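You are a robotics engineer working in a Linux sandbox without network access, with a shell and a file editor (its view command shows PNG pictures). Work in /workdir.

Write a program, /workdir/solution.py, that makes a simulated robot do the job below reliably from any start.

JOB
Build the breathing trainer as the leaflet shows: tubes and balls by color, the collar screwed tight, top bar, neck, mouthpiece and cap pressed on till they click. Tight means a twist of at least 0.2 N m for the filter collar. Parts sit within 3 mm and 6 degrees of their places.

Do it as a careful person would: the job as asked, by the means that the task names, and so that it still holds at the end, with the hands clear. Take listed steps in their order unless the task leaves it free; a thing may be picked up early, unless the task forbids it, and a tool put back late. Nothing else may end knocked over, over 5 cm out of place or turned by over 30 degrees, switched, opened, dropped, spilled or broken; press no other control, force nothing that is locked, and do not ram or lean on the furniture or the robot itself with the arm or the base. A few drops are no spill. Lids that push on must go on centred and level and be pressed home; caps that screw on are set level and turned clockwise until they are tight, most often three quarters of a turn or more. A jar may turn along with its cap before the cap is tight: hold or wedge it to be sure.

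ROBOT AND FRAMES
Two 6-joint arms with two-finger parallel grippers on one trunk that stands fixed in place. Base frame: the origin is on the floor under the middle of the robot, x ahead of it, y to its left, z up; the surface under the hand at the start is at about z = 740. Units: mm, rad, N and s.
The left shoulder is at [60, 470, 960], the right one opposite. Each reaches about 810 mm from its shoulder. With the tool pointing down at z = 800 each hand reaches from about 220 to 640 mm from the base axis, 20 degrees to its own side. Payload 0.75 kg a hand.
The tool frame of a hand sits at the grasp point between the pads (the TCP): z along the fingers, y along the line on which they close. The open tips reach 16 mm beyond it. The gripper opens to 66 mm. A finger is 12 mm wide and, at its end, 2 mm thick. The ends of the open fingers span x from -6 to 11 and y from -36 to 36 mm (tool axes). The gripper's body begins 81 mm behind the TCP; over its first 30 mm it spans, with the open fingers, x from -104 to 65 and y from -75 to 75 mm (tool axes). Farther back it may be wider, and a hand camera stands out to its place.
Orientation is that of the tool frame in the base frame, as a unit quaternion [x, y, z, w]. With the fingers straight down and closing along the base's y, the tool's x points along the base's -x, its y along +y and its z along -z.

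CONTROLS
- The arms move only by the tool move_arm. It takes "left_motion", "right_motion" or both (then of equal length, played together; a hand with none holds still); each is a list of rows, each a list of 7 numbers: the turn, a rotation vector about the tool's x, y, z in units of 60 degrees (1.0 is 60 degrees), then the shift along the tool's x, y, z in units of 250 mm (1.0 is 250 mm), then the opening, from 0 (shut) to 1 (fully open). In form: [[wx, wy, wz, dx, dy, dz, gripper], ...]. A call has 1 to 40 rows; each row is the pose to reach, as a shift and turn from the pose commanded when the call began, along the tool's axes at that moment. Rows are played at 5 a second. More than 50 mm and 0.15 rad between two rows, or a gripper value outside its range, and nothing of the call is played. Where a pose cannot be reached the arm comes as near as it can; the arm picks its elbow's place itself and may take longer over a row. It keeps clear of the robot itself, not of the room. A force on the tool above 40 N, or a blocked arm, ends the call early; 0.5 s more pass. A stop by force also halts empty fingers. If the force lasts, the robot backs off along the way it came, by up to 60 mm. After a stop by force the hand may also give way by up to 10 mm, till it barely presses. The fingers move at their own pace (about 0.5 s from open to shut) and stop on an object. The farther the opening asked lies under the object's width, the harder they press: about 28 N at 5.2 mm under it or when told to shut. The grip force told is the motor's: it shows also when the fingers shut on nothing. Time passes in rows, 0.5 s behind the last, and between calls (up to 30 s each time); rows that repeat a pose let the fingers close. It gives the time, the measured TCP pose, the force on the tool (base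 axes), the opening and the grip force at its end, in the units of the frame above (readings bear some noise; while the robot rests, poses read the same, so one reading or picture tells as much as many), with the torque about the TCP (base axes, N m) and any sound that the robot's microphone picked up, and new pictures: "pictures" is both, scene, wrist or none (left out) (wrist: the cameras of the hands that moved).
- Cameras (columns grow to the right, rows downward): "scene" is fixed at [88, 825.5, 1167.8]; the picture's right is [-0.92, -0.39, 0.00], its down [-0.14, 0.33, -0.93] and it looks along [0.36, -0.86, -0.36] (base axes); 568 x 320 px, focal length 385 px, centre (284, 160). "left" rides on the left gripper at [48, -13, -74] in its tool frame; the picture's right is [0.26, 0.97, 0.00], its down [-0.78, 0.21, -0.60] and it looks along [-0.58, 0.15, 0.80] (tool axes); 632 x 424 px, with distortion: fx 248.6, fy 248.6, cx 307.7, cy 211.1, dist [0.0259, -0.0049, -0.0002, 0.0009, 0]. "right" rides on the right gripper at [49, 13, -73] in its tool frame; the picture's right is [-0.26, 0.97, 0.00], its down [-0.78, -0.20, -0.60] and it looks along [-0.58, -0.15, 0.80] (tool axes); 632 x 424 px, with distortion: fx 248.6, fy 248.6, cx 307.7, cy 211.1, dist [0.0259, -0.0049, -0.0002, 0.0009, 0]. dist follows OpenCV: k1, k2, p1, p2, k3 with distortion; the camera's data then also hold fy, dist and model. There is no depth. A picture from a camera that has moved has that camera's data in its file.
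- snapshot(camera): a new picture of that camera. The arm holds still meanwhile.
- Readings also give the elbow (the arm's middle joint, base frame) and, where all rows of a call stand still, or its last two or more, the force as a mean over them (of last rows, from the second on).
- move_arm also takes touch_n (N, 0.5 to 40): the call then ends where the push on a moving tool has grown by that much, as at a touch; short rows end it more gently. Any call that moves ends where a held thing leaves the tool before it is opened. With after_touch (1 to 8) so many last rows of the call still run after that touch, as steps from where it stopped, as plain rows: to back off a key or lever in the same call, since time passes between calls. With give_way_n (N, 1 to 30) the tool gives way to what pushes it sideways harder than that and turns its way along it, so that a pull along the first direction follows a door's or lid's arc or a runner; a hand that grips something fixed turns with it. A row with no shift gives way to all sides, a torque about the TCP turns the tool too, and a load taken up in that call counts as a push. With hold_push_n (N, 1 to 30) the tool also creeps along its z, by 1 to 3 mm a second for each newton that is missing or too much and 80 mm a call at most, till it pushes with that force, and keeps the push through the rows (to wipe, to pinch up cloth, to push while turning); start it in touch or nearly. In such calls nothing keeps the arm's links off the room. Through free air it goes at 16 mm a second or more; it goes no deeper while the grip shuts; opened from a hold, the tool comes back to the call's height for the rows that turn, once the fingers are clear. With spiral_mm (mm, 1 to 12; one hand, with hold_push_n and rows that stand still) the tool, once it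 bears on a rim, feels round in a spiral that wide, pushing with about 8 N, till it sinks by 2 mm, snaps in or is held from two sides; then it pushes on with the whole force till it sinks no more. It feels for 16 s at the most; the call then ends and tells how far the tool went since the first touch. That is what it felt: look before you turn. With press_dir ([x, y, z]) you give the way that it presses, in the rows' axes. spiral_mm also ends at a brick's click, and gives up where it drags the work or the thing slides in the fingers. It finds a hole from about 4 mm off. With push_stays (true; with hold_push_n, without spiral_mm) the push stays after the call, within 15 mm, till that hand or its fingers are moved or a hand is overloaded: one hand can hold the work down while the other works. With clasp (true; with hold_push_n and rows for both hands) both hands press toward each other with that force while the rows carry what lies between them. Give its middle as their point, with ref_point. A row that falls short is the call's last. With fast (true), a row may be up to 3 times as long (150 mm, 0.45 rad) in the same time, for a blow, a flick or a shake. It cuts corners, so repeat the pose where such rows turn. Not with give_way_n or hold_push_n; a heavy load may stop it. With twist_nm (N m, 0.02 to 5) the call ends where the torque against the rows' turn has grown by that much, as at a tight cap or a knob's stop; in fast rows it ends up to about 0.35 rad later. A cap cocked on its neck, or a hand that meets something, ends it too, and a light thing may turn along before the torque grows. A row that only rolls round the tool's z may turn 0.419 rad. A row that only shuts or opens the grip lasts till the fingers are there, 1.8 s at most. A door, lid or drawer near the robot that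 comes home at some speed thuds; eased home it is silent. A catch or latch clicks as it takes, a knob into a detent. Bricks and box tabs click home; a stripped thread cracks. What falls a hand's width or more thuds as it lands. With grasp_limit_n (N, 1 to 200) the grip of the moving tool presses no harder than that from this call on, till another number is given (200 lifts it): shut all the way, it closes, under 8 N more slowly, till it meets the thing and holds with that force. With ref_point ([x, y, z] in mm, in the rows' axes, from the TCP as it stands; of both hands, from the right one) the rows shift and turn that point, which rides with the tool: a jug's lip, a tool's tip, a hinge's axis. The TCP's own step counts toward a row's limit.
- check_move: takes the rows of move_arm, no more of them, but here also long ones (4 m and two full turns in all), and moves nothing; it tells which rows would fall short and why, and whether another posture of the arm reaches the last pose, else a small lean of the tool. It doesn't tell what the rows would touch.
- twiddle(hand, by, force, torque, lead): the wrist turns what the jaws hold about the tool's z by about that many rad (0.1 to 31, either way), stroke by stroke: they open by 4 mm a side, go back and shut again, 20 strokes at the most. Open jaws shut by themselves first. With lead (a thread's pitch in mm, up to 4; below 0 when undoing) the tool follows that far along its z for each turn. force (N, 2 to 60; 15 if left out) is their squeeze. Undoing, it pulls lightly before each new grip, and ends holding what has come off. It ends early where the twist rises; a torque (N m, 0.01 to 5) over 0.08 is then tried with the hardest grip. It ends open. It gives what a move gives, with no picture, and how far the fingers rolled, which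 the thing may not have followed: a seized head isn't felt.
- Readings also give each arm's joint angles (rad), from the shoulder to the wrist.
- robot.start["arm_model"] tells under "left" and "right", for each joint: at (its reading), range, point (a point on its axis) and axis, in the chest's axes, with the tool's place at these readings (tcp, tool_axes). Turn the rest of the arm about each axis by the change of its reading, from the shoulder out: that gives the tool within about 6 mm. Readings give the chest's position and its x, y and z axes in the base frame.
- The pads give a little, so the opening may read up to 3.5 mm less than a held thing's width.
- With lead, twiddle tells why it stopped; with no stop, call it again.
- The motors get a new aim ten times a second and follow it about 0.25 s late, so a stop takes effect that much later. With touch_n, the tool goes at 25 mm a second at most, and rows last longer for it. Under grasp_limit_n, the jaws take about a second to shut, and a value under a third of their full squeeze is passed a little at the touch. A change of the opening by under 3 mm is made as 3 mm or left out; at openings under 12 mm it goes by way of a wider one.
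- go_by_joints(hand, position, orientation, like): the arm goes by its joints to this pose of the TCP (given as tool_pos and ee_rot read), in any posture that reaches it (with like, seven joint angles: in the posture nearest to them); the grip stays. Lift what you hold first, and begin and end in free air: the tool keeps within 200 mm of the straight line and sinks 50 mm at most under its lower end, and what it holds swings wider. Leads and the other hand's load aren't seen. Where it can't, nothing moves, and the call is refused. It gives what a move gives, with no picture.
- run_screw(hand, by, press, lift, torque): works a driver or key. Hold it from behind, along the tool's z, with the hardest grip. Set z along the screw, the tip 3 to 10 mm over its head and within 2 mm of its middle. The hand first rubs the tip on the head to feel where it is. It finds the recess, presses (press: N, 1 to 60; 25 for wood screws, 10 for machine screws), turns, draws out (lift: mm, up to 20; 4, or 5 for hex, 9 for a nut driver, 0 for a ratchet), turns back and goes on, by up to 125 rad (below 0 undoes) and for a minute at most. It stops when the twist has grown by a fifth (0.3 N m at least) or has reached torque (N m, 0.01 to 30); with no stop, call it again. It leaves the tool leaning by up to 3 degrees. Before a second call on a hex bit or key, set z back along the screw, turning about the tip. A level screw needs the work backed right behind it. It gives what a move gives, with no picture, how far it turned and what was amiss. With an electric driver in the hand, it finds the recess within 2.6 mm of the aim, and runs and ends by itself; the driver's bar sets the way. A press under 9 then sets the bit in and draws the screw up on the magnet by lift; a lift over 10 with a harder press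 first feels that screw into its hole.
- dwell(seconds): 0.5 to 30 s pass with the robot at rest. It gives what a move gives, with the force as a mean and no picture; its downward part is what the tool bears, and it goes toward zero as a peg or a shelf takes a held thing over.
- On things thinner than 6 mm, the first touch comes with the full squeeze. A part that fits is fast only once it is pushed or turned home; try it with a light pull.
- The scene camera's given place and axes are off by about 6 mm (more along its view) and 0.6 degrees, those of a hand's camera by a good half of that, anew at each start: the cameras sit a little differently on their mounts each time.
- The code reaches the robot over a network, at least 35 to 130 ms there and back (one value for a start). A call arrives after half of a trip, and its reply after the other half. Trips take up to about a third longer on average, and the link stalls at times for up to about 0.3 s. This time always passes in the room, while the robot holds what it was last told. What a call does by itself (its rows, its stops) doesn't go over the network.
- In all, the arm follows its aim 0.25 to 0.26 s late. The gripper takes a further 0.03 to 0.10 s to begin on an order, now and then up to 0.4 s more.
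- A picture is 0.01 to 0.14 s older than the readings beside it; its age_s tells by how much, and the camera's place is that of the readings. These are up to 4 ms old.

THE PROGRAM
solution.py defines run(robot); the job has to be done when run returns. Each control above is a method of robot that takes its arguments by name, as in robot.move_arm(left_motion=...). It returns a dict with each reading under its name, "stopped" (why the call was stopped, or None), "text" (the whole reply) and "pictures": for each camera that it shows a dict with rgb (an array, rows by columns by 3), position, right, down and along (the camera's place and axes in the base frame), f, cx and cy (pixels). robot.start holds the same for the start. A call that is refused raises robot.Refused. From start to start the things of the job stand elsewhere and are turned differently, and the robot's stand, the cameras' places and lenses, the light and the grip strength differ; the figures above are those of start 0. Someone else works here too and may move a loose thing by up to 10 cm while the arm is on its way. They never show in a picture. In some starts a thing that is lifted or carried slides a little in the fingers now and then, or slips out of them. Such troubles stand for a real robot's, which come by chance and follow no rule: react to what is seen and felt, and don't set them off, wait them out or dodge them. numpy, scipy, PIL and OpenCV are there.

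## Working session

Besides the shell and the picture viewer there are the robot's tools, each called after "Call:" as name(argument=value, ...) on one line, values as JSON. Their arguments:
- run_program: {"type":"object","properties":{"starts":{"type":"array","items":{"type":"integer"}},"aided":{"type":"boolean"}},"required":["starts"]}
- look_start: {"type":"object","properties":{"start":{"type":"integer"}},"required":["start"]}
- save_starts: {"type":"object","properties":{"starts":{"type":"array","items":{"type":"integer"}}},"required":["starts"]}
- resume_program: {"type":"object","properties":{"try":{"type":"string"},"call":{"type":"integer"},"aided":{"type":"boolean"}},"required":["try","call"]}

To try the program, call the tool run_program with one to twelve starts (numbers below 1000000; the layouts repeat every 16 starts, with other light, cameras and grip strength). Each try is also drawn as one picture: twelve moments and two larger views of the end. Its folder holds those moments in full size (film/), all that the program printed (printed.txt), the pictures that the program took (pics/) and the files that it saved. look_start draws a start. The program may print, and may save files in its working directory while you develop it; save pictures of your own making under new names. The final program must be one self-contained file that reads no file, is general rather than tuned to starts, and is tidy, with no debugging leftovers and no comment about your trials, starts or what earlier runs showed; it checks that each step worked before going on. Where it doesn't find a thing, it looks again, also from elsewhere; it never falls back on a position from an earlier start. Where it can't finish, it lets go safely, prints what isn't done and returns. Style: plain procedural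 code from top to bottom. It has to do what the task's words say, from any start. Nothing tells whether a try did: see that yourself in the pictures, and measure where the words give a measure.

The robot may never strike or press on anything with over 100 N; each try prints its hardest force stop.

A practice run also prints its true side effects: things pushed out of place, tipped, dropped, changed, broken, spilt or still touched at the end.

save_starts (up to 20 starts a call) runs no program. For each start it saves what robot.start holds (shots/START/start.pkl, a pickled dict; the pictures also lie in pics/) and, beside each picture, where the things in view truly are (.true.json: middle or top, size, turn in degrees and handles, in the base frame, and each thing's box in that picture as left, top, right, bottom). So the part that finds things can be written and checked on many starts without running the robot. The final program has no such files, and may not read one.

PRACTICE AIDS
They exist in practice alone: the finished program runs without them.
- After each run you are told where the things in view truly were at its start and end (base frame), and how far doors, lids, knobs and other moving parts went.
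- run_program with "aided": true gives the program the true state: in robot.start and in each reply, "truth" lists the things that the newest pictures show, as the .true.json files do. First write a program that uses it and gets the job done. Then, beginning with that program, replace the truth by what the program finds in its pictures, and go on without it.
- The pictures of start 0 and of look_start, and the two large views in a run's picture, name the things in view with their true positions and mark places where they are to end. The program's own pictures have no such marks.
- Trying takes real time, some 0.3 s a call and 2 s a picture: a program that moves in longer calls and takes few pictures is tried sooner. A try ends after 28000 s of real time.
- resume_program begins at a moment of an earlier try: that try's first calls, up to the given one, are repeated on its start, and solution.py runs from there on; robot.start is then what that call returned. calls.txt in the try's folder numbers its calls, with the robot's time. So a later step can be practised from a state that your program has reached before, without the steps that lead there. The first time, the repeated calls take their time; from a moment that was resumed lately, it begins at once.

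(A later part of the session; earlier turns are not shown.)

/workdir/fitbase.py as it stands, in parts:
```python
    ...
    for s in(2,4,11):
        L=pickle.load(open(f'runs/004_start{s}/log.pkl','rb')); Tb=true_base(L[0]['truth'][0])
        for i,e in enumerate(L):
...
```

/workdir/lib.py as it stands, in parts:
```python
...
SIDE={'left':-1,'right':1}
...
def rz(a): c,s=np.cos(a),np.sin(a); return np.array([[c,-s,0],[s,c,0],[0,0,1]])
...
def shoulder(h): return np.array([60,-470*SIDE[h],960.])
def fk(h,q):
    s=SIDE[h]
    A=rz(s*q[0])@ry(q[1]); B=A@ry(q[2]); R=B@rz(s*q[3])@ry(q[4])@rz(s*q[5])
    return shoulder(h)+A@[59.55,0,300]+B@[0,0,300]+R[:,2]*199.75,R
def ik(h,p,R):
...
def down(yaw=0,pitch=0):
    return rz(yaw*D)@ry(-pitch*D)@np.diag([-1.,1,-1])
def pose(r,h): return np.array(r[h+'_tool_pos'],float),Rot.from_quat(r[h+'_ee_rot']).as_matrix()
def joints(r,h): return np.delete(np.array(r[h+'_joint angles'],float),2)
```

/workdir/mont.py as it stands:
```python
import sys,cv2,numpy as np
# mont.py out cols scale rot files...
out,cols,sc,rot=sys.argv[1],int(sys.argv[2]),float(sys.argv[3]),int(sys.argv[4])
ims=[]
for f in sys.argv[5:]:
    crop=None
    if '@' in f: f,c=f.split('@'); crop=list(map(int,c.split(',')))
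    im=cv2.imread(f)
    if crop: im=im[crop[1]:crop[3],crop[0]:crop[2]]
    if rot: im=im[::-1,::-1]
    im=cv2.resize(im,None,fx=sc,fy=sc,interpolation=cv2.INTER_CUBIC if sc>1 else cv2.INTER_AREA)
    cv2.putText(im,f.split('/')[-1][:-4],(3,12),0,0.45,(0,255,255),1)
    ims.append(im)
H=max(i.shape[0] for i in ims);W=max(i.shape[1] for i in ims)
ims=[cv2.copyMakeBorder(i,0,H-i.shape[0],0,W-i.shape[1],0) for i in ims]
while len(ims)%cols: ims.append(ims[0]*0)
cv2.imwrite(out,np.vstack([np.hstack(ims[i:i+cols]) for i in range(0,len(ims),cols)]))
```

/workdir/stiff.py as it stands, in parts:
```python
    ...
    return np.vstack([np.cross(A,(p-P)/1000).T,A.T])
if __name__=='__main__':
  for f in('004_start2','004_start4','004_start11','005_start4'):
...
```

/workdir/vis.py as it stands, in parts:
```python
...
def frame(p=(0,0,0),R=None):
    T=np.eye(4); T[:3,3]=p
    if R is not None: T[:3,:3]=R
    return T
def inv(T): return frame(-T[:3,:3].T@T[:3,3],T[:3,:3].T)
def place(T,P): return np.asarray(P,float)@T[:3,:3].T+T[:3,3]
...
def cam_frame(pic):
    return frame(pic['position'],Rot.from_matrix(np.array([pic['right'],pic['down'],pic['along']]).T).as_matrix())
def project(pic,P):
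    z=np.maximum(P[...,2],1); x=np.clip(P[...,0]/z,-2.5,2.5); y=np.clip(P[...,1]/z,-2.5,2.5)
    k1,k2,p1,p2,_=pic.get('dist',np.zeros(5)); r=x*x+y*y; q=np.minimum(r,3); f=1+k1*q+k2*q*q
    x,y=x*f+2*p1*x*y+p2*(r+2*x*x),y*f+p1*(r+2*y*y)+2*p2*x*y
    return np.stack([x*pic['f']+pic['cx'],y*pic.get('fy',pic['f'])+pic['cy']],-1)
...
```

```bash
cd /workdir && cat > body.py <<'EOF'
def run(robot):
    rng=np.random.default_rng(1); r=robot.start
    u={h:joints(r,h) for h in SIDE}; log=[]
    def play(paths):
        a={}
        for h in SIDE:
            p0,R0=fk(h,u[h]); rows=[]
            for q in paths[h]:
                p,R=fk(h,q); rows.append(list(Rot.from_matrix(R0.T@R).as_rotvec()/(np.pi/3))+list(R0.T@(p-p0)/250)+[1])
            a[h+'_motion']=rows; u[h]=paths[h][-1]
        r=robot.move_arm(**a)
        log.append(dict(u=dict(u),paths=paths,r={k:v for k,v in r.items() if k not in('pictures','truth')}))
        return r
    c={h:ik(h,np.array([370,-160*SIDE[h],920.]),down(30*SIDE[h],10))[0] for h in SIDE}
    play({h:[u[h]+(c[h]-u[h])*t for t in np.linspace(0,1,14)[1:]] for h in SIDE})
    # slow triangle sweeps in small steps
    amp=np.array([1.,1.6,1.3,1,1,1])*D
    for t in list(np.arange(.125,1.01,.125))+list(np.arange(.875,-1.01,-.125))+list(np.arange(-.875,1.01,.125)):
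        play({'left':[c['left']+amp*t],'right':[c['right']+amp*t*[1,-1,1,-1,1,-1]]})
    for t in (-1,1,-1,1,-.5,.5,-.5,.5,-.5,.5):
        play({h:[u[h]+(c[h]+amp*t-u[h])*k for k in(.25,.5,.75,1)] for h in SIDE})
    for t in (-1,1,-1,1,-.5,.5,-.5,.5,-.5,.5):
        play({h:[c[h]+amp*t]*2+[c[h]+amp*t*.5] for h in SIDE})
    pickle.dump(log,open('log.pkl','wb'))
EOF
cat lib.py body.py > solution.py
```

```text
(no output)
```

Call:
run_program(starts=[4], aided=true)

```text
start 4: the program ran to its end; ended at 64 s after 61 calls; force stops 0; side effects: none; picture: runs/008_start4/film.png
truly, at the start (base frame, mm): trainer base middle [337.0, 24.0, 807.0], turned -21.0 degrees; red banded tube middle [612.0, 203.0, 792.0], turned 159.0 degrees; red float ball middle [441.0, 171.0, 758.0], turned -49.0 degrees; yellow banded tube middle [622.0, 146.0, 755.0], turned 86.0 degrees; yellow float ball middle [428.0, 339.0, 758.0], turned -134.0 degrees; green banded tube middle [619.0, 290.0, 755.0], turned -87.0 degrees; green float ball middle [450.0, 243.0, 758.0], turned 167.0 degrees; pleated filter middle [575.0, -284.0, 751.0], turned -100.0 degrees; top bar middle [340.0, 235.0, 757.0], turned -90.0 degrees; filter collar middle [557.0, -161.0, 763.0], turned -8.0 degrees; ribbed neck middle [541.0, -352.0, 752.0], turned 142.0 degrees; mouthpiece middle [444.0, -124.0, 758.0], turned -62.0 degrees; dust cap middle [387.0, -214.0, 755.0], turned -43.0 degrees; trainer board middle [420.0, 30.0, 745.0], turned -90.0 degrees
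truly, at the end (base frame, mm): trainer base middle [337.0, 24.0, 807.0], turned -21.0 degrees; red banded tube middle [612.0, 203.0, 792.0], turned 159.0 degrees; red float ball middle [441.0, 171.0, 758.0], turned -49.0 degrees; yellow banded tube middle [622.0, 146.0, 755.0], turned 86.0 degrees; yellow float ball middle [428.0, 339.0, 758.0], turned -134.0 degrees; green banded tube middle [619.0, 290.0, 755.0], turned -87.0 degrees; green float ball middle [450.0, 243.0, 758.0], turned 167.0 degrees; pleated filter middle [575.0, -284.0, 751.0], turned -100.0 degrees; top bar middle [340.0, 235.0, 757.0], turned -90.0 degrees; filter collar middle [557.0, -161.0, 763.0], turned -8.0 degrees; ribbed neck middle [541.0, -352.0, 752.0], turned 142.0 degrees; mouthpiece middle [444.0, -124.0, 758.0], turned -62.0 degrees; dust cap middle [387.0, -214.0, 755.0], turned -43.0 degrees; trainer board middle [420.0, 30.0, 745.0], turned -90.0 degrees; trainer leaflet middle [775.0, 21.0, 873.0], turned -96.0 degrees
```

```bash
cd /workdir && cat > idc.py <<'EOF'
from lib import *
np.set_printoptions(precision=2)
L=pickle.load(open('runs/008_start4/log.pkl','rb'))
for e in L:
    print(' | '.join(' '.join('%5.2f'%x for x in v) for v in ((e['u']['left']-L[0]['u']['left'])[:1]/D,(e['u']['left']-joints(e['r'],'left'))/D,(e['u']['right']-joints(e['r'],'right'))/D)))
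EOF
python idc.py
```

```text
 0.00 | -0.14  0.42  0.65 -0.01 -0.69 -0.02 | -0.02  0.54  0.13 -0.12 -0.17  0.04
 0.12 | -0.01  0.45  0.41  0.12 -0.22  0.11 |  0.10  0.22  0.29 -0.08 -0.04 -0.26
 0.25 |  0.11  0.42  0.28 -0.10 -0.03  0.12 |  0.23  0.02 -0.00  0.03  0.08 -0.38
 0.38 |  0.12  0.56  0.45  0.02 -0.08  0.01 |  0.12 -0.18  0.16  0.07  0.03 -0.51
 0.50 |  0.19  0.76  0.32  0.15  0.04 -0.03 |  0.19 -0.38  0.09  0.06  0.16 -0.52
 0.62 |  0.08  0.56  0.26  0.27 -0.06 -0.14 |  0.08 -0.46  0.14  0.17  0.17 -0.58
 0.75 |  0.21  0.53  0.30 -0.00  0.06 -0.01 |  0.21 -0.66  0.13  0.04  0.29 -0.08
 0.88 |  0.16  0.62  0.18  0.12  0.19 -0.17 |  0.33 -0.75  0.01 -0.08  0.42 -0.20
 1.00 |  0.17  0.36  0.34  0.25 -0.09 -0.16 |  0.34 -0.78 -0.06 -0.21  0.43 -0.16
 0.88 |  0.05  0.16  0.18 -0.05 -0.21  0.11 |  0.22 -0.46 -0.34 -0.08  0.30 -0.03
 0.75 | -0.08 -0.04  0.02 -0.18 -0.34  0.10 |  0.09 -0.26 -0.50  0.04  0.06  0.04
 0.62 | -0.20 -0.18 -0.15 -0.19 -0.23  0.09 | -0.03 -0.06 -0.55  0.17 -0.06 -0.24
 0.50 | -0.16 -0.38 -0.31 -0.31 -0.36  0.08 | -0.16  0.14 -0.42 -0.05 -0.19  0.06
 0.38 | -0.05 -0.58 -0.24 -0.26 -0.48  0.01 | -0.17  0.34 -0.58  0.19 -0.20 -0.11
 0.25 | -0.18 -0.78 -0.40  0.01 -0.32 -0.11 | -0.18  0.54 -0.52  0.03 -0.21  0.02
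 0.12 | -0.13 -0.75 -0.51  0.00 -0.22  0.11 | -0.13  0.57 -0.57  0.15 -0.22  0.14
 0.00 | -0.14 -0.78 -0.33 -0.12 -0.17  0.04 | -0.02  0.65 -0.73 -0.01 -0.06  0.27
-0.12 | -0.15 -0.75 -0.43  0.15 -0.18 -0.08 | -0.04  0.62 -0.60  0.00 -0.18  0.39
-0.25 | -0.10 -0.84  0.04 -0.09 -0.53  0.13 |  0.01  0.65 -0.65  0.01 -0.02  0.12
-0.38 | -0.11 -0.75 -0.13  0.07 -0.26  0.07 |  0.00  0.45 -0.36  0.02 -0.26  0.24
-0.50 | -0.01 -0.84 -0.18 -0.22 -0.38  0.34 | -0.01  0.53 -0.40 -0.14  0.02  0.37
-0.62 | -0.13 -0.86 -0.28  0.05 -0.51  0.22 |  0.04  0.56 -0.57 -0.19  0.01  0.49
-0.75 | -0.09 -0.78 -0.33 -0.30 -0.29  0.32 | -0.09  0.53 -0.61 -0.00 -0.12 -0.01
-0.88 | -0.21 -0.75 -0.38  0.09 -0.41 -0.32 | -0.10  0.33 -0.26  0.06 -0.36  0.11
-1.00 | -0.05 -0.83 -0.37 -0.15 -0.37 -0.16 | -0.05  0.42 -0.25 -0.15 -0.14  0.24
-0.88 |  0.07 -0.63 -0.20 -0.02 -0.13 -0.03 |  0.07  0.22 -0.09 -0.16 -0.01  0.11
-0.75 |  0.14 -0.43  0.07  0.10 -0.23  0.04 |  0.20  0.02  0.07 -0.29  0.11 -0.07
-0.62 |  0.15 -0.23  0.24  0.23 -0.28 -0.07 |  0.15 -0.18  0.24 -0.19 -0.16 -0.19
-0.50 |  0.16 -0.03  0.40  0.29 -0.15 -0.06 |  0.28 -0.38  0.23 -0.31 -0.04 -0.26
-0.38 |  0.17  0.17  0.45  0.19 -0.03  0.01 |  0.00 -0.58  0.04  0.14  0.09 -0.39
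-0.25 |  0.24  0.37  0.44 -0.09  0.10  0.13 |  0.13 -0.78  0.15  0.01  0.21  0.12
-0.12 |  0.02  0.57  0.48  0.04  0.11 -0.14 |  0.25 -0.87 -0.03 -0.11  0.22 -0.01
 0.00 |  0.09  0.42  0.47  0.16 -0.17 -0.13 |  0.26 -0.78 -0.04 -0.24  0.35 -0.02
 0.12 |  0.21  0.57  0.52  0.00 -0.16 -0.12 |  0.21 -0.64 -0.17  0.04  0.47 -0.14
 0.25 |  0.11  0.77  0.40  0.13 -0.03 -0.17 |  0.23 -0.78 -0.00  0.03 -0.03 -0.09
 0.38 |  0.12  0.62  0.33  0.14 -0.20 -0.16 |  0.24 -0.87  0.16 -0.10  0.03 -0.22
 0.50 |  0.07  0.76  0.32  0.26 -0.07 -0.26 |  0.36 -0.84  0.09 -0.22  0.16 -0.23
 0.62 |  0.08  0.62  0.26  0.10  0.05 -0.19 |  0.08 -0.75 -0.15  0.05  0.17 -0.24
 0.75 |  0.04  0.76  0.25  0.23  0.18 -0.30 |  0.21 -0.78 -0.10 -0.19  0.29  0.09
 0.88 |  0.16  0.56  0.29  0.24 -0.21 -0.29 |  0.33 -0.63 -0.34 -0.31  0.42 -0.03
 1.00 |  0.17  0.76  0.46 -0.04 -0.09 -0.16 |  0.06 -0.43 -0.35  0.08  0.54 -0.21
-1.00 | -0.22 -0.66 -0.54 -0.03 -0.48 -0.44 | -0.05 -0.43 -0.65 -0.03 -0.25 -0.04
 1.00 |  0.06  0.53  0.57  0.19 -0.26 -0.05 |  0.17  0.82 -0.23  0.19  0.31 -0.05
-1.00 | -0.11 -0.55 -0.54 -0.32 -0.37  0.19 | -0.11 -0.66 -0.83 -0.15 -0.08 -0.16
 1.00 |  0.17  0.76  0.34  0.07 -0.09  0.18 |  0.06  0.65 -0.17  0.48  0.31 -0.45
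-0.50 | -0.12 -0.78 -0.12 -0.34 -0.84 -0.12 | -0.12 -0.84 -0.52 -0.11 -0.38 -0.12
 0.50 |  0.07  0.76  0.61  0.26 -0.07  0.08 |  0.25  0.76 -0.08  0.09  0.33  0.08
-0.50 | -0.24 -0.84 -0.18 -0.22 -0.78  0.06 | -0.12 -0.84 -0.58 -0.11 -0.27 -0.12
 0.50 |  0.36  0.65  0.61 -0.14 -0.19  0.25 | -0.04  0.76 -0.02  0.49  0.22 -0.26
-0.50 | -0.24 -0.84 -0.18 -0.11 -0.67 -0.23 | -0.12 -0.84 -0.58 -0.05 -0.27 -0.46
 0.50 |  0.19  0.53  0.72 -0.02 -0.24  0.37 |  0.07  0.65 -0.08  0.38  0.33  0.08
-0.50 |  0.05  0.14  0.23  0.18 -0.04  0.17 |  0.16  0.02 -0.12  0.29  0.13  0.06
 0.50 | -0.33 -0.04 -0.08  0.09 -0.59 -0.15 | -0.16 -0.04 -0.48 -0.14 -0.24 -0.03
-0.50 |  0.28  0.14  0.23  0.18 -0.04  0.34 |  0.05  0.14 -0.40  0.35  0.36 -0.12
 0.50 | -0.04 -0.04  0.09 -0.31 -0.64  0.25 | -0.16 -0.15 -0.31 -0.25 -0.24 -0.26
-0.25 |  0.13 -0.55  0.21 -0.09 -0.31  0.31 |  0.24 -0.38 -0.25  0.03 -0.19  0.02
 0.25 | -0.18  0.25  0.17 -0.16 -0.44 -0.17 | -0.00  0.36 -0.23 -0.16 -0.09  0.00
-0.25 |  0.13 -0.26  0.04  0.03 -0.31  0.19 |  0.01 -0.38 -0.37  0.20  0.10 -0.27
 0.25 | -0.06  0.36  0.40 -0.10 -0.49  0.00 | -0.06  0.25 -0.12 -0.16 -0.21  0.23
-0.25 |  0.01 -0.26  0.15  0.31 -0.42 -0.38 |  0.01 -0.38 -0.37  0.20  0.21 -0.09
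 0.25 | -0.18  0.25  0.40  0.24 -0.44 -0.28 | -0.00  0.25 -0.23  0.01 -0.21 -0.11
```

```bash
cd /workdir && cat > idc.py <<'EOF'
from lib import *
np.set_printoptions(precision=2)
L=pickle.load(open('runs/008_start4/log.pkl','rb'))
for i,e in enumerate(L):
    if i<13 or i>52: continue
    o=[]
    for h in SIDE:
        p,R=fk(h,e['u'][h]); p1,R1=fk(h,joints(e['r'],h)); a=np.arctan2(*(p-shoulder(h))[1::-1]); Z=rz(-a)
        o+=[Z@(p1-p),Z@Rot.from_matrix(R1@R.T).as_rotvec()/D]
    print(i,' | '.join(' '.join('%5.1f'%x for x in v) for v in o))
EOF
python idc.py
```

```text
13  -3.6  -1.0  -5.9 |  -0.2   1.3   0.1 |  -3.7   0.6  -0.6 |  -0.2   0.4   0.1
14  -4.1  -1.2  -8.2 |   0.0   1.5  -0.1 |  -3.2   1.1   1.2 |  -0.0   0.2   0.2
15  -4.2  -0.9  -8.5 |   0.1   1.5  -0.2 |  -3.5   0.4   1.2 |  -0.2   0.2   0.3
16  -3.0  -1.3  -7.8 |  -0.1   1.3  -0.1 |  -3.8   0.1   1.0 |  -0.0   0.1   0.3
17  -3.5  -0.6  -8.1 |   0.2   1.4  -0.1 |  -3.5   0.2   1.4 |  -0.1   0.2   0.4
18  -2.2  -0.9  -6.6 |  -0.0   1.3  -0.2 |  -3.2  -0.2   1.5 |  -0.0   0.0   0.1
19  -2.0  -0.6  -6.6 |   0.1   1.1  -0.2 |  -2.5  -0.2   1.4 |  -0.1   0.2   0.2
20  -2.8  -0.6  -7.7 |  -0.1   1.4  -0.2 |  -1.8   0.4   1.9 |   0.1  -0.1   0.3
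21  -3.7  -0.7  -8.6 |   0.2   1.7  -0.3 |  -2.7   0.2   1.3 |   0.1   0.0   0.4
22  -3.2  -1.4  -8.1 |  -0.2   1.4  -0.3 |  -3.4   0.6   0.7 |  -0.0   0.2   0.1
23  -3.7  -1.2  -8.2 |   0.1   1.5   0.1 |  -2.4   0.5   1.0 |  -0.1   0.3   0.2
24  -3.6  -0.7  -8.9 |  -0.1   1.6   0.2 |  -1.6   0.8   1.8 |   0.1  -0.0   0.2
25  -1.8   0.6  -6.2 |  -0.0   1.0   0.1 |  -0.4  -0.1   1.2 |   0.1  -0.1  -0.0
26  -0.6   1.4  -3.1 |   0.1   0.6   0.1 |   0.8  -0.7   0.6 |   0.3  -0.2  -0.4
27   0.2   1.9  -0.7 |   0.2   0.3   0.2 |   0.6  -0.6  -0.3 |   0.2   0.1  -0.4
28   1.6   2.1   1.9 |   0.3  -0.2   0.1 |   0.8  -1.2  -1.8 |   0.3   0.2  -0.7
29   2.4   1.8   3.8 |   0.2  -0.6   0.1 |   0.1  -0.4  -4.2 |  -0.1   0.4  -0.3
30   2.9   1.5   5.3 |  -0.1  -0.9   0.1 |   1.0  -1.0  -5.1 |  -0.0   0.4   0.0
31   3.3   0.2   7.1 |  -0.0  -1.2   0.1 |  -0.1  -1.6  -6.7 |   0.1   0.7  -0.3
32   2.3   1.1   5.7 |   0.1  -0.7   0.2 |   0.3  -1.3  -6.0 |   0.2   0.5  -0.4
33   2.7   1.6   7.0 |  -0.0  -0.9   0.3 |   0.2  -1.7  -5.5 |  -0.0   0.3  -0.3
34   2.7   1.2   8.0 |   0.1  -1.1   0.2 |  -0.7  -1.8  -6.0 |  -0.0   0.8  -0.3
35   1.7   1.3   6.4 |   0.1  -0.8   0.2 |   0.4  -1.5  -5.7 |   0.1   0.7  -0.5
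36   2.2   1.3   7.5 |   0.2  -1.0   0.2 |   0.4  -2.1  -5.8 |   0.2   0.6  -0.7
37   2.2   0.9   6.0 |   0.0  -0.9   0.2 |  -0.7  -0.8  -6.3 |  -0.0   0.7  -0.3
38   2.7   0.9   7.1 |   0.1  -1.2   0.2 |  -0.1  -1.0  -6.3 |   0.1   0.6  -0.2
39   1.5   1.9   5.7 |   0.2  -0.7   0.4 |  -0.9  -1.6  -6.4 |   0.3   0.6  -0.5
40   3.1   1.1   8.0 |  -0.1  -1.1   0.4 |  -0.3  -0.6  -4.8 |  -0.0   0.2  -0.2
41  -4.8  -1.6  -8.6 |  -0.1   1.7   0.3 |  -4.5   0.3  -7.3 |  -0.0   1.3  -0.0
42   2.9   1.0   6.8 |   0.2  -0.9   0.0 |   0.6  -1.8   5.1 |  -0.1  -0.9  -0.1
43  -4.4  -1.6  -7.7 |  -0.2   1.5  -0.1 |  -5.0   1.1  -9.9 |   0.1   1.6  -0.1
44   2.4   1.5   7.4 |   0.1  -1.0  -0.0 |   0.8  -1.8   4.1 |  -0.4  -0.8  -0.3
45  -4.0  -1.7  -7.3 |  -0.3   1.7   0.2 |  -4.7   1.1  -9.6 |   0.1   1.7  -0.1
46   3.8   1.3   9.0 |   0.2  -1.3  -0.1 |   1.3  -2.1   5.5 |  -0.1  -1.0  -0.1
47  -4.2  -2.3  -7.9 |  -0.1   1.8  -0.2 |  -4.6   1.1  -9.8 |   0.1   1.7  -0.0
48   3.3   2.3   8.0 |  -0.1  -1.1   0.2 |   1.3  -1.1   5.8 |  -0.4  -1.0  -0.0
49  -3.8  -2.0  -7.9 |  -0.1   1.7   0.1 |  -4.6   0.9  -9.8 |   0.1   1.7  -0.4
50   3.6   1.3   7.7 |   0.0  -1.0  -0.2 |   1.3  -1.6   4.7 |  -0.3  -0.9   0.2
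51   1.2   0.9   2.3 |   0.2  -0.3  -0.2 |  -0.1  -2.1  -0.3 |  -0.3  -0.0   0.0
52  -2.5  -2.1  -0.9 |   0.1   0.7  -0.2 |  -3.6   1.5  -2.9 |   0.1   0.8   0.1
```

```bash
cd /workdir && ls runs/005_start4/pics/*.png | tr '\n' ' '; cat fing.py; sed -n '/^def run/,$p' runs/005_start4/solution.py
```

```text
runs/005_start4/pics/000_left.png runs/005_start4/pics/000_right.png runs/005_start4/pics/000_scene.png runs/005_start4/pics/005_left.png runs/005_start4/pics/005_scene.png runs/005_start4/pics/006_right.png runs/005_start4/pics/006_scene.png runs/005_start4/pics/007_left.png runs/005_start4/pics/008_right.png runs/005_start4/pics/008_scene.png runs/005_start4/pics/009_left.png runs/005_start4/pics/010_right.png runs/005_start4/pics/010_scene.png runs/005_start4/pics/011_left.png runs/005_start4/pics/012_right.png runs/005_start4/pics/012_scene.png runs/005_start4/pics/013_left.png runs/005_start4/pics/014_right.png runs/005_start4/pics/014_scene.png runs/005_start4/pics/015_left.png runs/005_start4/pics/016_right.png runs/005_start4/pics/016_scene.png runs/005_start4/pics/017_left.png runs/005_start4/pics/018_right.png runs/005_start4/pics/019_right.png runs/005_start4/pics/020_left.png runs/005_start4/pics/021_left.png runs/005_start4/pics/022_right.png runs/005_start4/pics/024_left.png from vis import *
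from scipy.optimize import least_squares
np.set_printoptions(precision=2)
L=pickle.load(open('runs/005_start4/log.pkl','rb')); e=L[9]; pic=e['pictures']['right']
M=inv(frame(*pose(e,'right')))@cam_frame(pic)
U=lambda p,o:(np.array(p)-o+.5)/1.5-.5
obs=[(65.9,(0,0),{1:[(587,213),(588,247),(620,268),(826,610),(778,293)],-1:[(335,277),(351,305),None,None,(165,412)]}),
(33.1,(948,0),{1:[(1467,231),(1470,262),(1490,287),(1628,620),(1562,325)],-1:[(1341,262),(1353,290),None,None,(1210,400)]}),
(23,(0,636),{1:[(500,871),(505,900),(521,927),(639,1260),(570,972)],-1:[(413,893),(422,921),None,None,(300,1030)]}),
(0,(948,636),{1:[(1404,882),None,None,None,(1402,997)],-1:[(1402,882),None,None,None,(1335,1012)]})]
for s in(1,-1):
  for k in range(5):
    ob=[(o,U(d[s][k],off)) for o,off,d in obs if d[s][k]]
    if len(ob)<2: continue
    r=least_squares(lambda x:np.concatenate([project(pic,place(inv(M),x+[0,s*o/2,0]))-u for o,u in ob]),[0,0,0.]); print(s,k,r.x,r.fun.round(1))
def run(robot):
    b=Bot(robot)
    import io,contextlib
    with contextlib.redirect_stdout(io.StringIO()) as f:
        b.go('right',[330,-130,1000],down(0,0))
        b.go('left',[330,200,1000],down(0,0))
        b.go('left',[330,190,1040],down(-90,0))
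        b.go('left',[330,150,1000],down(-90,20),pictures='both')
        for yaw in(0,45,90,135,180):
            b.go('right',[330,-110,930],down(yaw,0),pictures='both')
            b.keep(robot.snapshot(camera='left'),'snap')
        b.go('right',[330,-110,930],down(90,0),g=0.5,pictures='both');b.keep(robot.snapshot(camera='left'),'snap')
        b.go('right',[330,-110,930],down(90,0),g=0.35,pictures='wrist')
        b.go('right',[330,-110,930],down(90,0),g=0.,pictures='wrist');b.keep(robot.snapshot(camera='left'),'snap')
        b.go('left',[330,150,900],down(-90,20),pictures='wrist')
        b.go('right',[330,-110,930],down(0,0),g=1.,pictures='wrist');b.keep(robot.snapshot(camera='left'),'snap')
    print(f.getvalue()[-1500:])
    b.save()
```

```bash
cd /workdir && python fing.py; cat > gv.py <<'EOF'
from vis import *
L=pickle.load(open('runs/005_start4/log.pkl','rb'))
ims=[]
for i in(7,11,15):
    pic=L[i]['pictures']['left']; T=frame(*pose(L[i-1],'right')); C=inv(cam_frame(pic))@T
    im=cv2.resize(pic['rgb'][:,:,::-1],None,fx=3,fy=3,interpolation=cv2.INTER_CUBIC)
    im=(255*(im/255.)**.6).astype(np.uint8)
    for P,c in (((0,0,0),(0,0,255)),((48,13,-74),(0,255,0)),((0,75,-81),(255,0,255)),((0,-75,-81),(255,0,255)),((-104,0,-111),(0,255,255)),((65,0,-81),(255,255,0)),((0,0,-200),(0,0,255))):
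        cv2.circle(im,tuple((project(pic,place(C,P))*3).astype(int)),5,c,-1)
    ims.append(im[::-1,::-1][300:1200,600:1400])
cv2.imwrite('v/a.png',cv2.resize(np.hstack(ims),None,fx=.75,fy=.75))
EOF
python gv.py
```

```text
1 0 [ 8.32  0.48 14.2 ] [-0.1  0.4  0.4 -0.5 -0.2  0.1 -0.2 -0.1]
1 1 [-0.05 -0.06 13.42] [-0.3 -0.5  0.8 -0.5 -0.5  1.1]
1 2 [ 2.17  2.41 -3.3 ] [-0.   0.7  0.6 -0.7 -0.6 -0. ]
1 3 [-16.12   7.75 -57.72] [ 0.   0.5  0.1  0.1 -0.2 -0.7]
1 4 [ 20.93   5.25 -42.11] [ 2.8  0.7 -2.5  1.6 -5.   0.4  4.6 -3. ]
-1 0 [ 8.94  0.45 12.45] [ 0.1 -0.7  0.2 -0.1 -0.8  0.2  0.6  0.6]
-1 1 [-0.98 -0.12 13.99] [-0.3 -1.4  0.1  0.3  0.2  1. ]
-1 4 [ 18.11  -5.91 -39.51] [-1.8  4.4  3.7 -1.5  1.1 -2.  -2.8 -0.7]Traceback (most recent call last):
  File "/workdir/gv.py", line 5, in <module>
    pic=L[i]['pictures']['left']; T=frame(*pose(L[i-1],'right')); C=inv(cam_frame(pic))@T
        ~~~~~~~~~~~~~~~~^^^^^^^^
KeyError: 'left'
```

View /workdir/v/a.png

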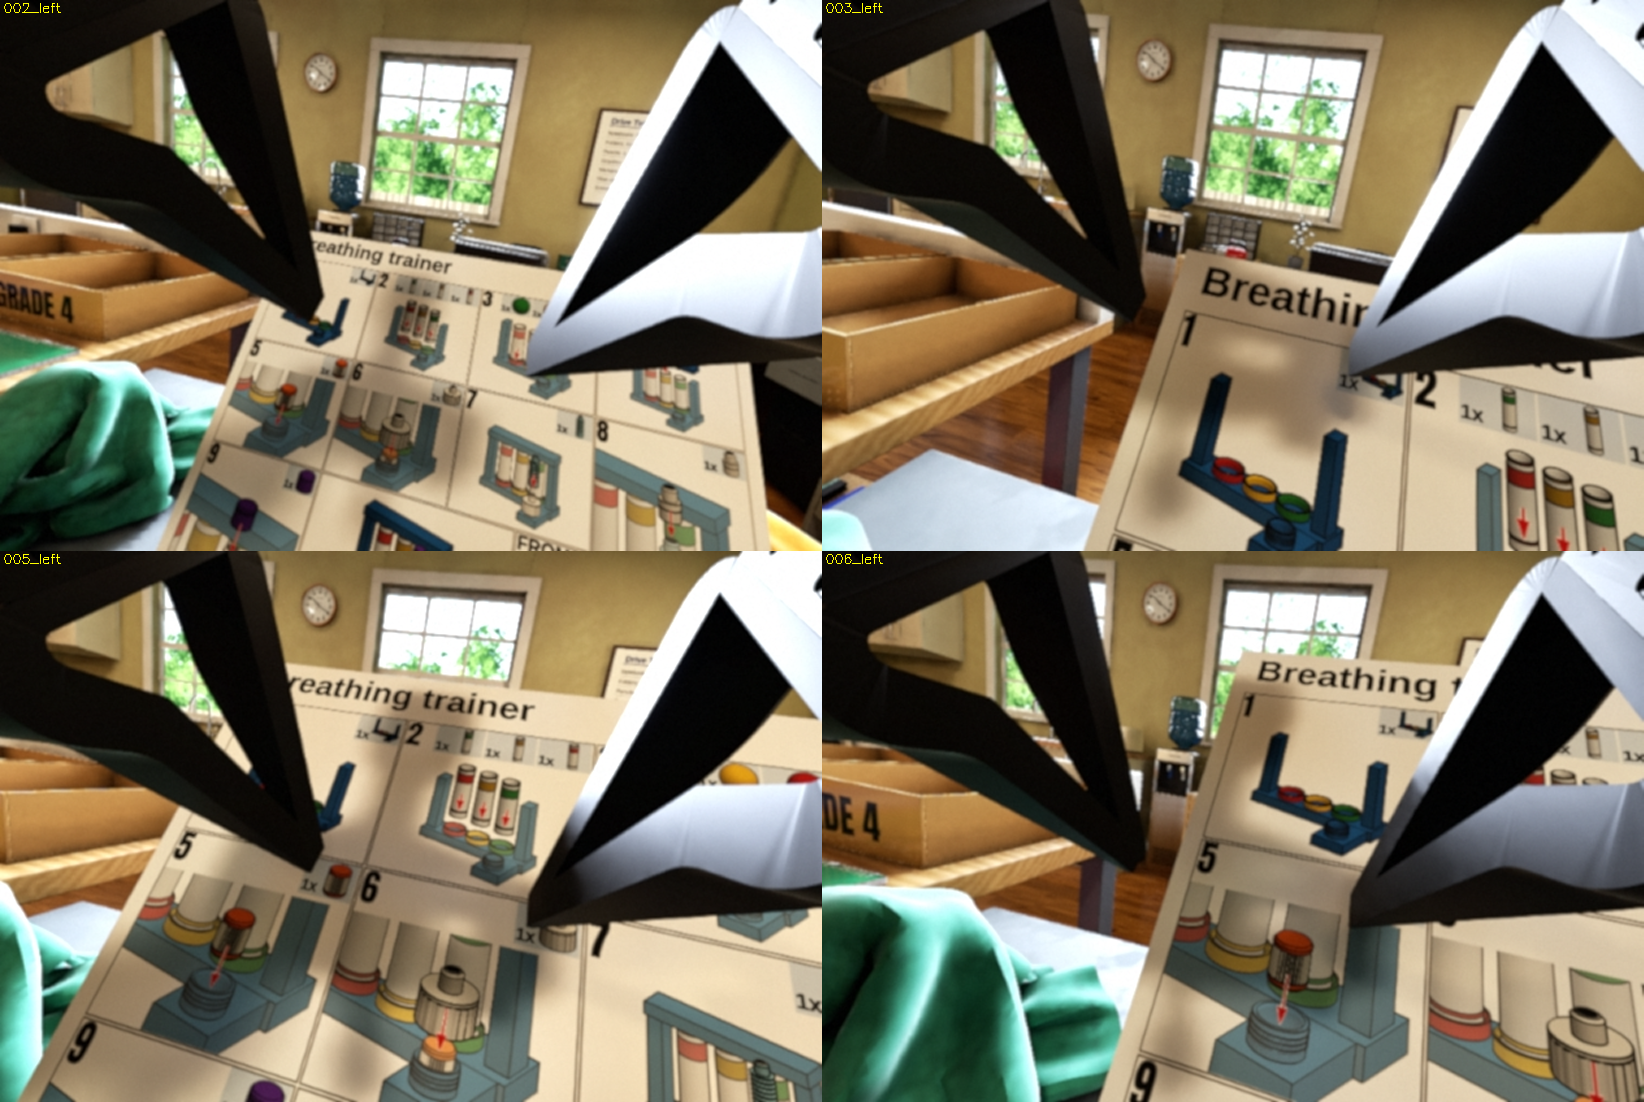

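```bash
cd /workdir && sed -i 's/for i in(7,11,15):/for i in(6,10,14):/' gv.py && python gv.py && ls -la v/a.png
```

```text
-rw-r--r-- 1 agent agent 1509472 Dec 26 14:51 v/a.png
```

View /workdir/v/a.png

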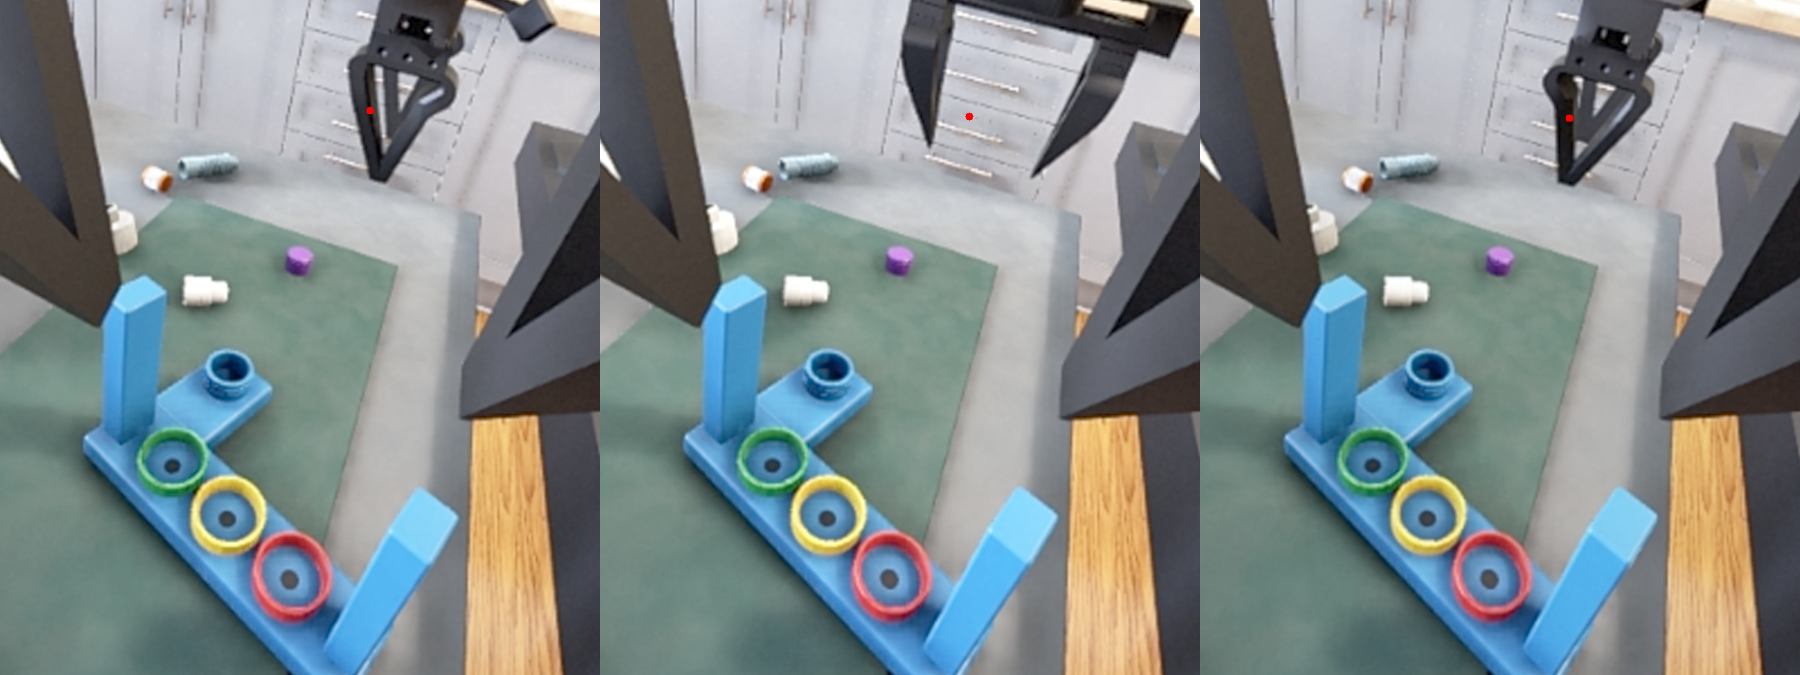

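```bash
cd /workdir && sed -i 's/\[300:1200,600:1400\]/[0:620,650:1500]/; s/fx=.75,fy=.75/fx=.7,fy=.7/' gv.py && python gv.py && python mont.py v/b.png 3 2.2 0 runs/005_start4/pics/{006,010,014}_scene.png@200,0,480,200
```

```text
(no output)
```

View /workdir/v/a.png

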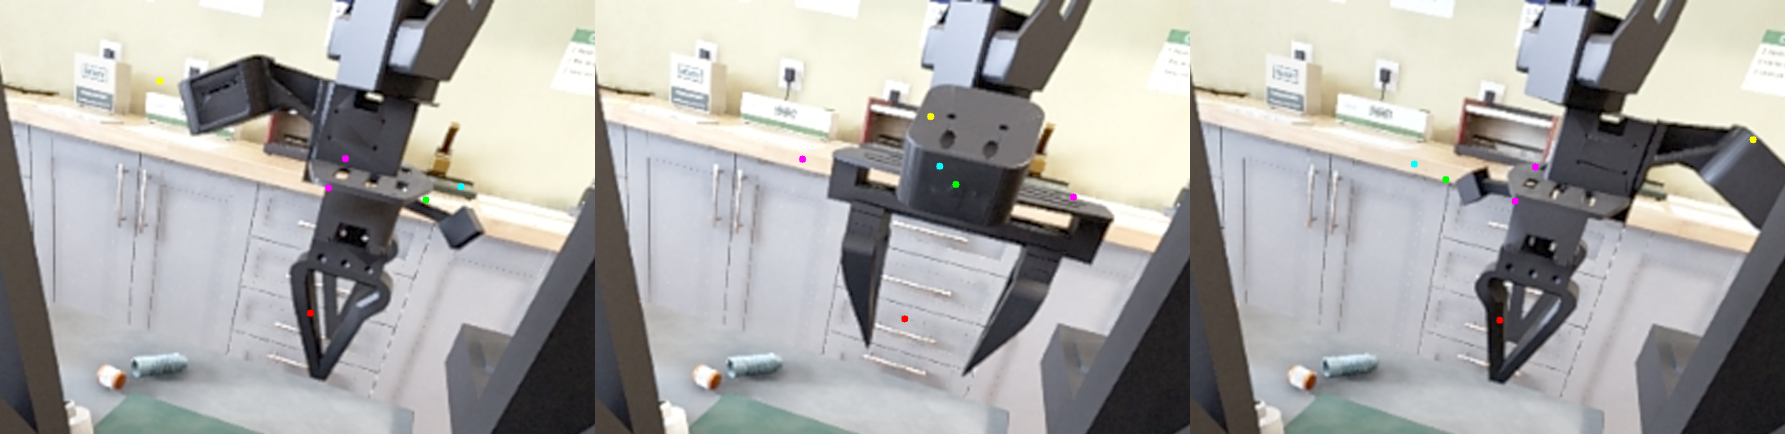

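View /workdir/v/b.png

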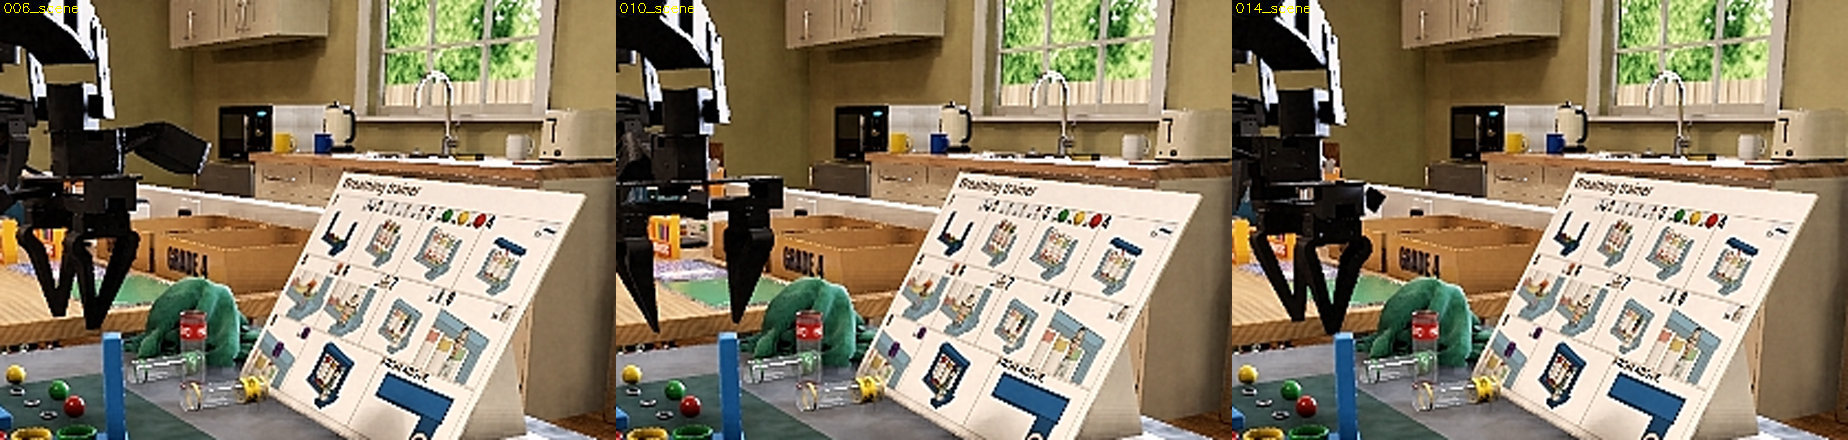

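```bash
cd /workdir && cat > crops.py <<'EOF'
from vis import *
import sys
names=sys.argv[1].split(','); ims=[]
for nm in names:
  c=[]
  for s in(2,4,11):
    L=pickle.load(open(f'runs/004_start{s}/log.pkl','rb')); tr={}
    for e in L:
        for o in e.get('truth') or []: tr[o['name']]=o
    o=[o for k,o in tr.items() if nm in k][0]
    for i,e in enumerate(L):
        for h,pic in (e.get('pictures') or {}).items():
            if h=='scene': continue
            Q=place(inv(cam_frame(pic)),o['centre']); uv=project(pic,Q)
            if Q[2]>30 and 60<uv[0]<570 and 40<uv[1]<(150 if abs(uv[0]-308)>70 else 300): c.append((Q[2],s,i,h,uv,pic,o))
  c.sort(key=lambda a:a[0])
  for z,s,i,h,uv,pic,o in c[:int(sys.argv[2])]:
    w=int(max(o['size'])*.8*248/z)+22
    im=cv2.getRectSubPix(pic['rgb'],(2*w,2*w),tuple(map(float,uv)))[::-1,::-1,::-1]
    im=cv2.resize(im,(300,300),interpolation=cv2.INTER_CUBIC); cv2.putText(im,f'{s} {i} {z:.0f}',(3,14),0,.5,(0,255,255)); ims.append(im)
while len(ims)%6: ims.append(ims[0]*0)
cv2.imwrite('v/a.png',np.vstack([np.hstack(ims[i:i+6]) for i in range(0,len(ims),6)]))
EOF
python crops.py "red banded,yellow banded,green banded,neck,collar,pleated,mouthpiece,dust cap" 3
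```

```text
(no output)
```

View /workdir/v/a.png

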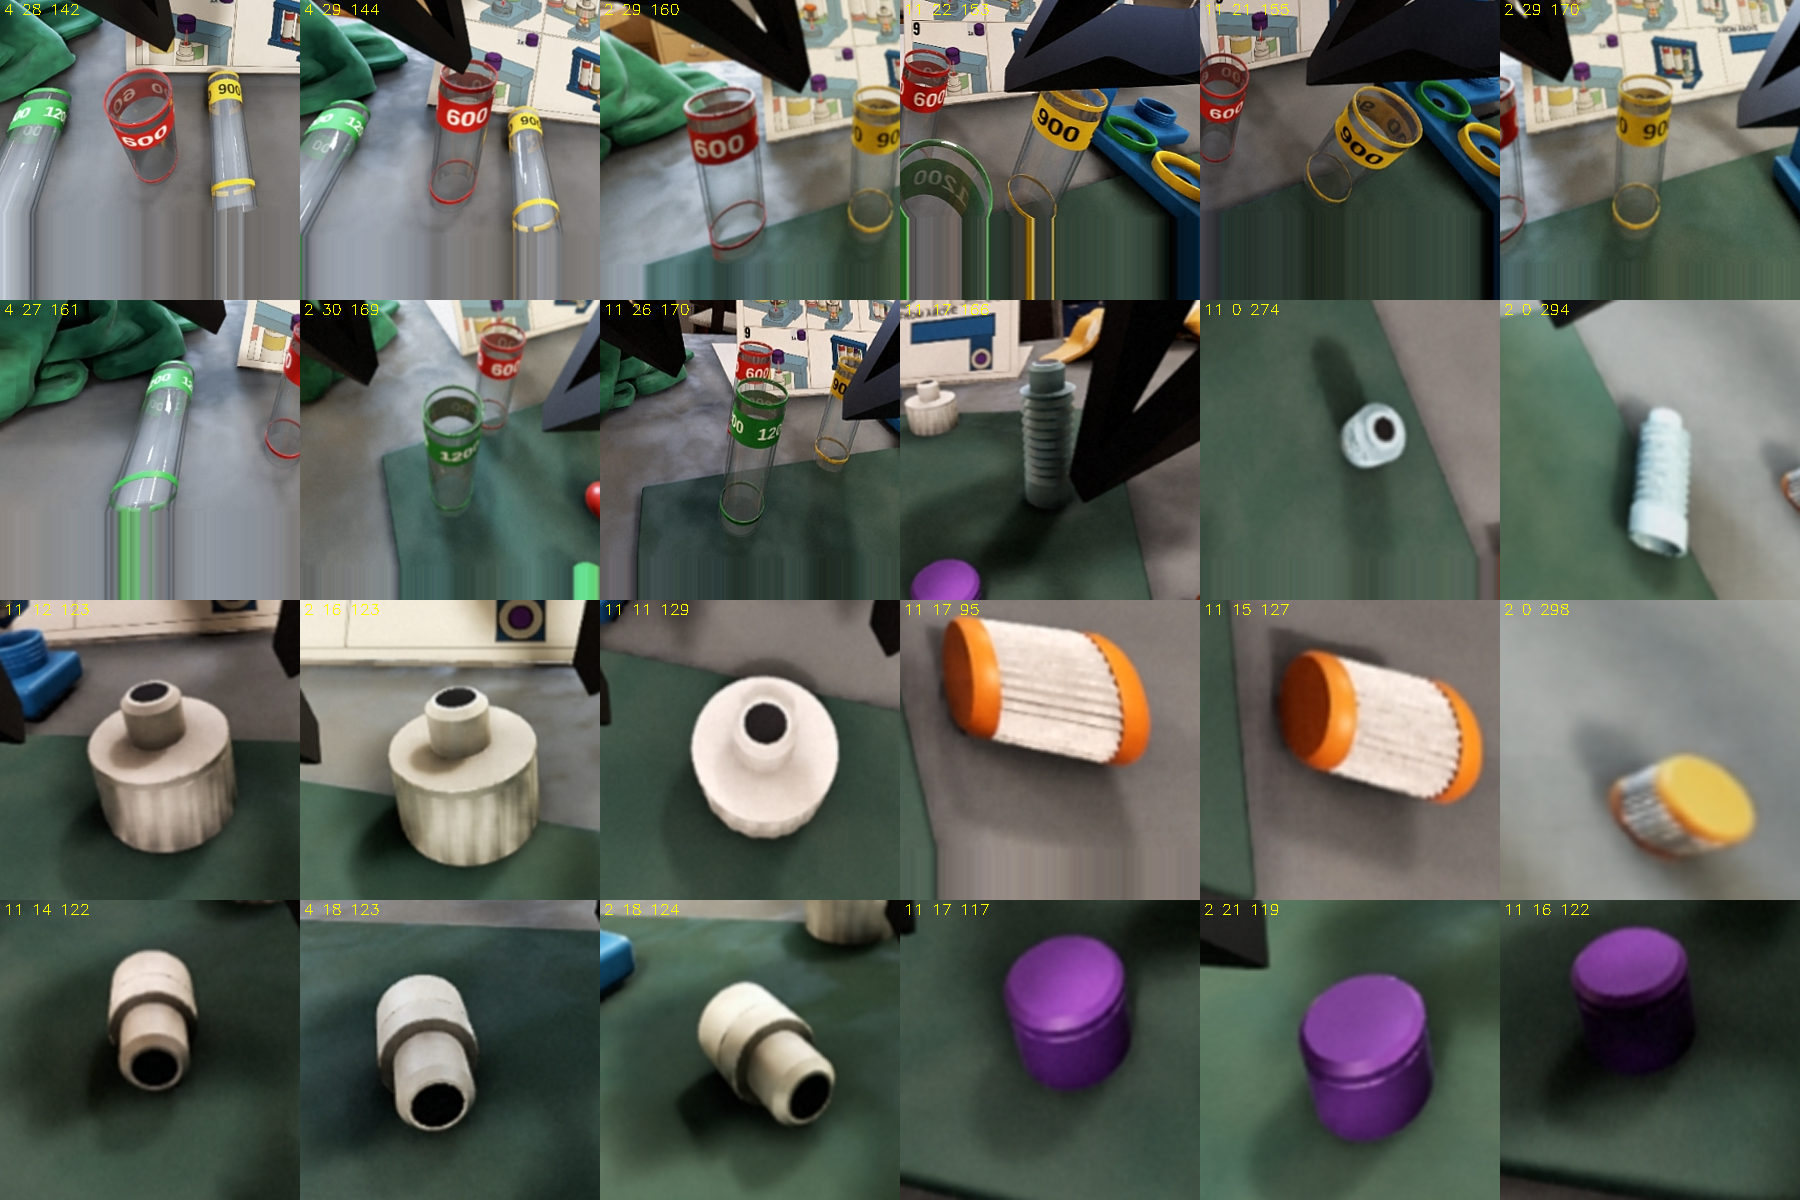

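```bash
cd /workdir && cat > lay.py <<'EOF'
from lib import *
import glob
def truth(s):
    tr={}
    for f in sorted(glob.glob(f'shots/{s}/pics/*.true.json')):
        for o in json.load(open(f))['things']: tr[o['name']]=o
    return tr
if __name__=='__main__':
  ims=[]
  for s in range(16):
    im=np.full((290,470,3),150,np.uint8); tr=truth(s)
    P=lambda p:np.int32(np.stack([235-np.array(p)[...,1]*.5,290-(np.array(p)[...,0]-200)*.5],-1))
    def rect(c,yaw,x0,x1,y0,y1,col): cv2.fillPoly(im,[P(np.array(c[:2])+np.array([[x0,y0],[x1,y0],[x1,y1],[x0,y1]])@rz(yaw*D)[:2,:2].T)],col)
    for k in sorted(tr,key=lambda k:'board' not in k):
        o=tr[k]; c=o['centre']
        col=(0,0,255) if 'red' in k else (0,255,255) if 'yellow' in k else (0,255,0) if 'green' in k else (200,0,160) if 'cap' in k else (255,230,150) if 'neck' in k else (0,130,255) if 'pleat' in k else (255,255,255)
        if 'corners' in o: cv2.polylines(im,[P(np.array(o['corners'])[:,:2])],1,col); continue
        a,b,hh=o['size']
        if 'board' in k: rect(c,o['yaw'],-a/2,a/2,-b/2,b/2,(60,80,50))
        elif 'base' in k: rect(c,o['yaw'],-95,95,10,58,(255,120,0)); rect(c,o['yaw'],42,90,-58,10,(255,120,0))
        elif 'bar' in k: rect(c,o['yaw'],-a/2,a/2,-b/2,b/2,(255,160,60))
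        elif 'leaflet' in k: rect(c,o['yaw'],-a/2,a/2,-b/2,b/2,(220,220,220))
        else:
            cv2.circle(im,tuple(P(c[:2])),int(a/4),col,-1)
            if o['tilt']>45: cv2.circle(im,tuple(P(c[:2])),int(hh/4),col,1)
    for h in SIDE: cv2.circle(im,tuple(P(shoulder(h)[:2])),290,(0,0,0),1)
    cv2.putText(im,str(s),(3,14),0,.5,(0,0,0)); im[0]=0; im[:,0]=0; ims.append(im)
  cv2.imwrite('v/a.png',np.vstack([np.hstack(ims[i:i+4]) for i in range(0,16,4)]))
EOF
python lay.py
```

```text
(no output)
```

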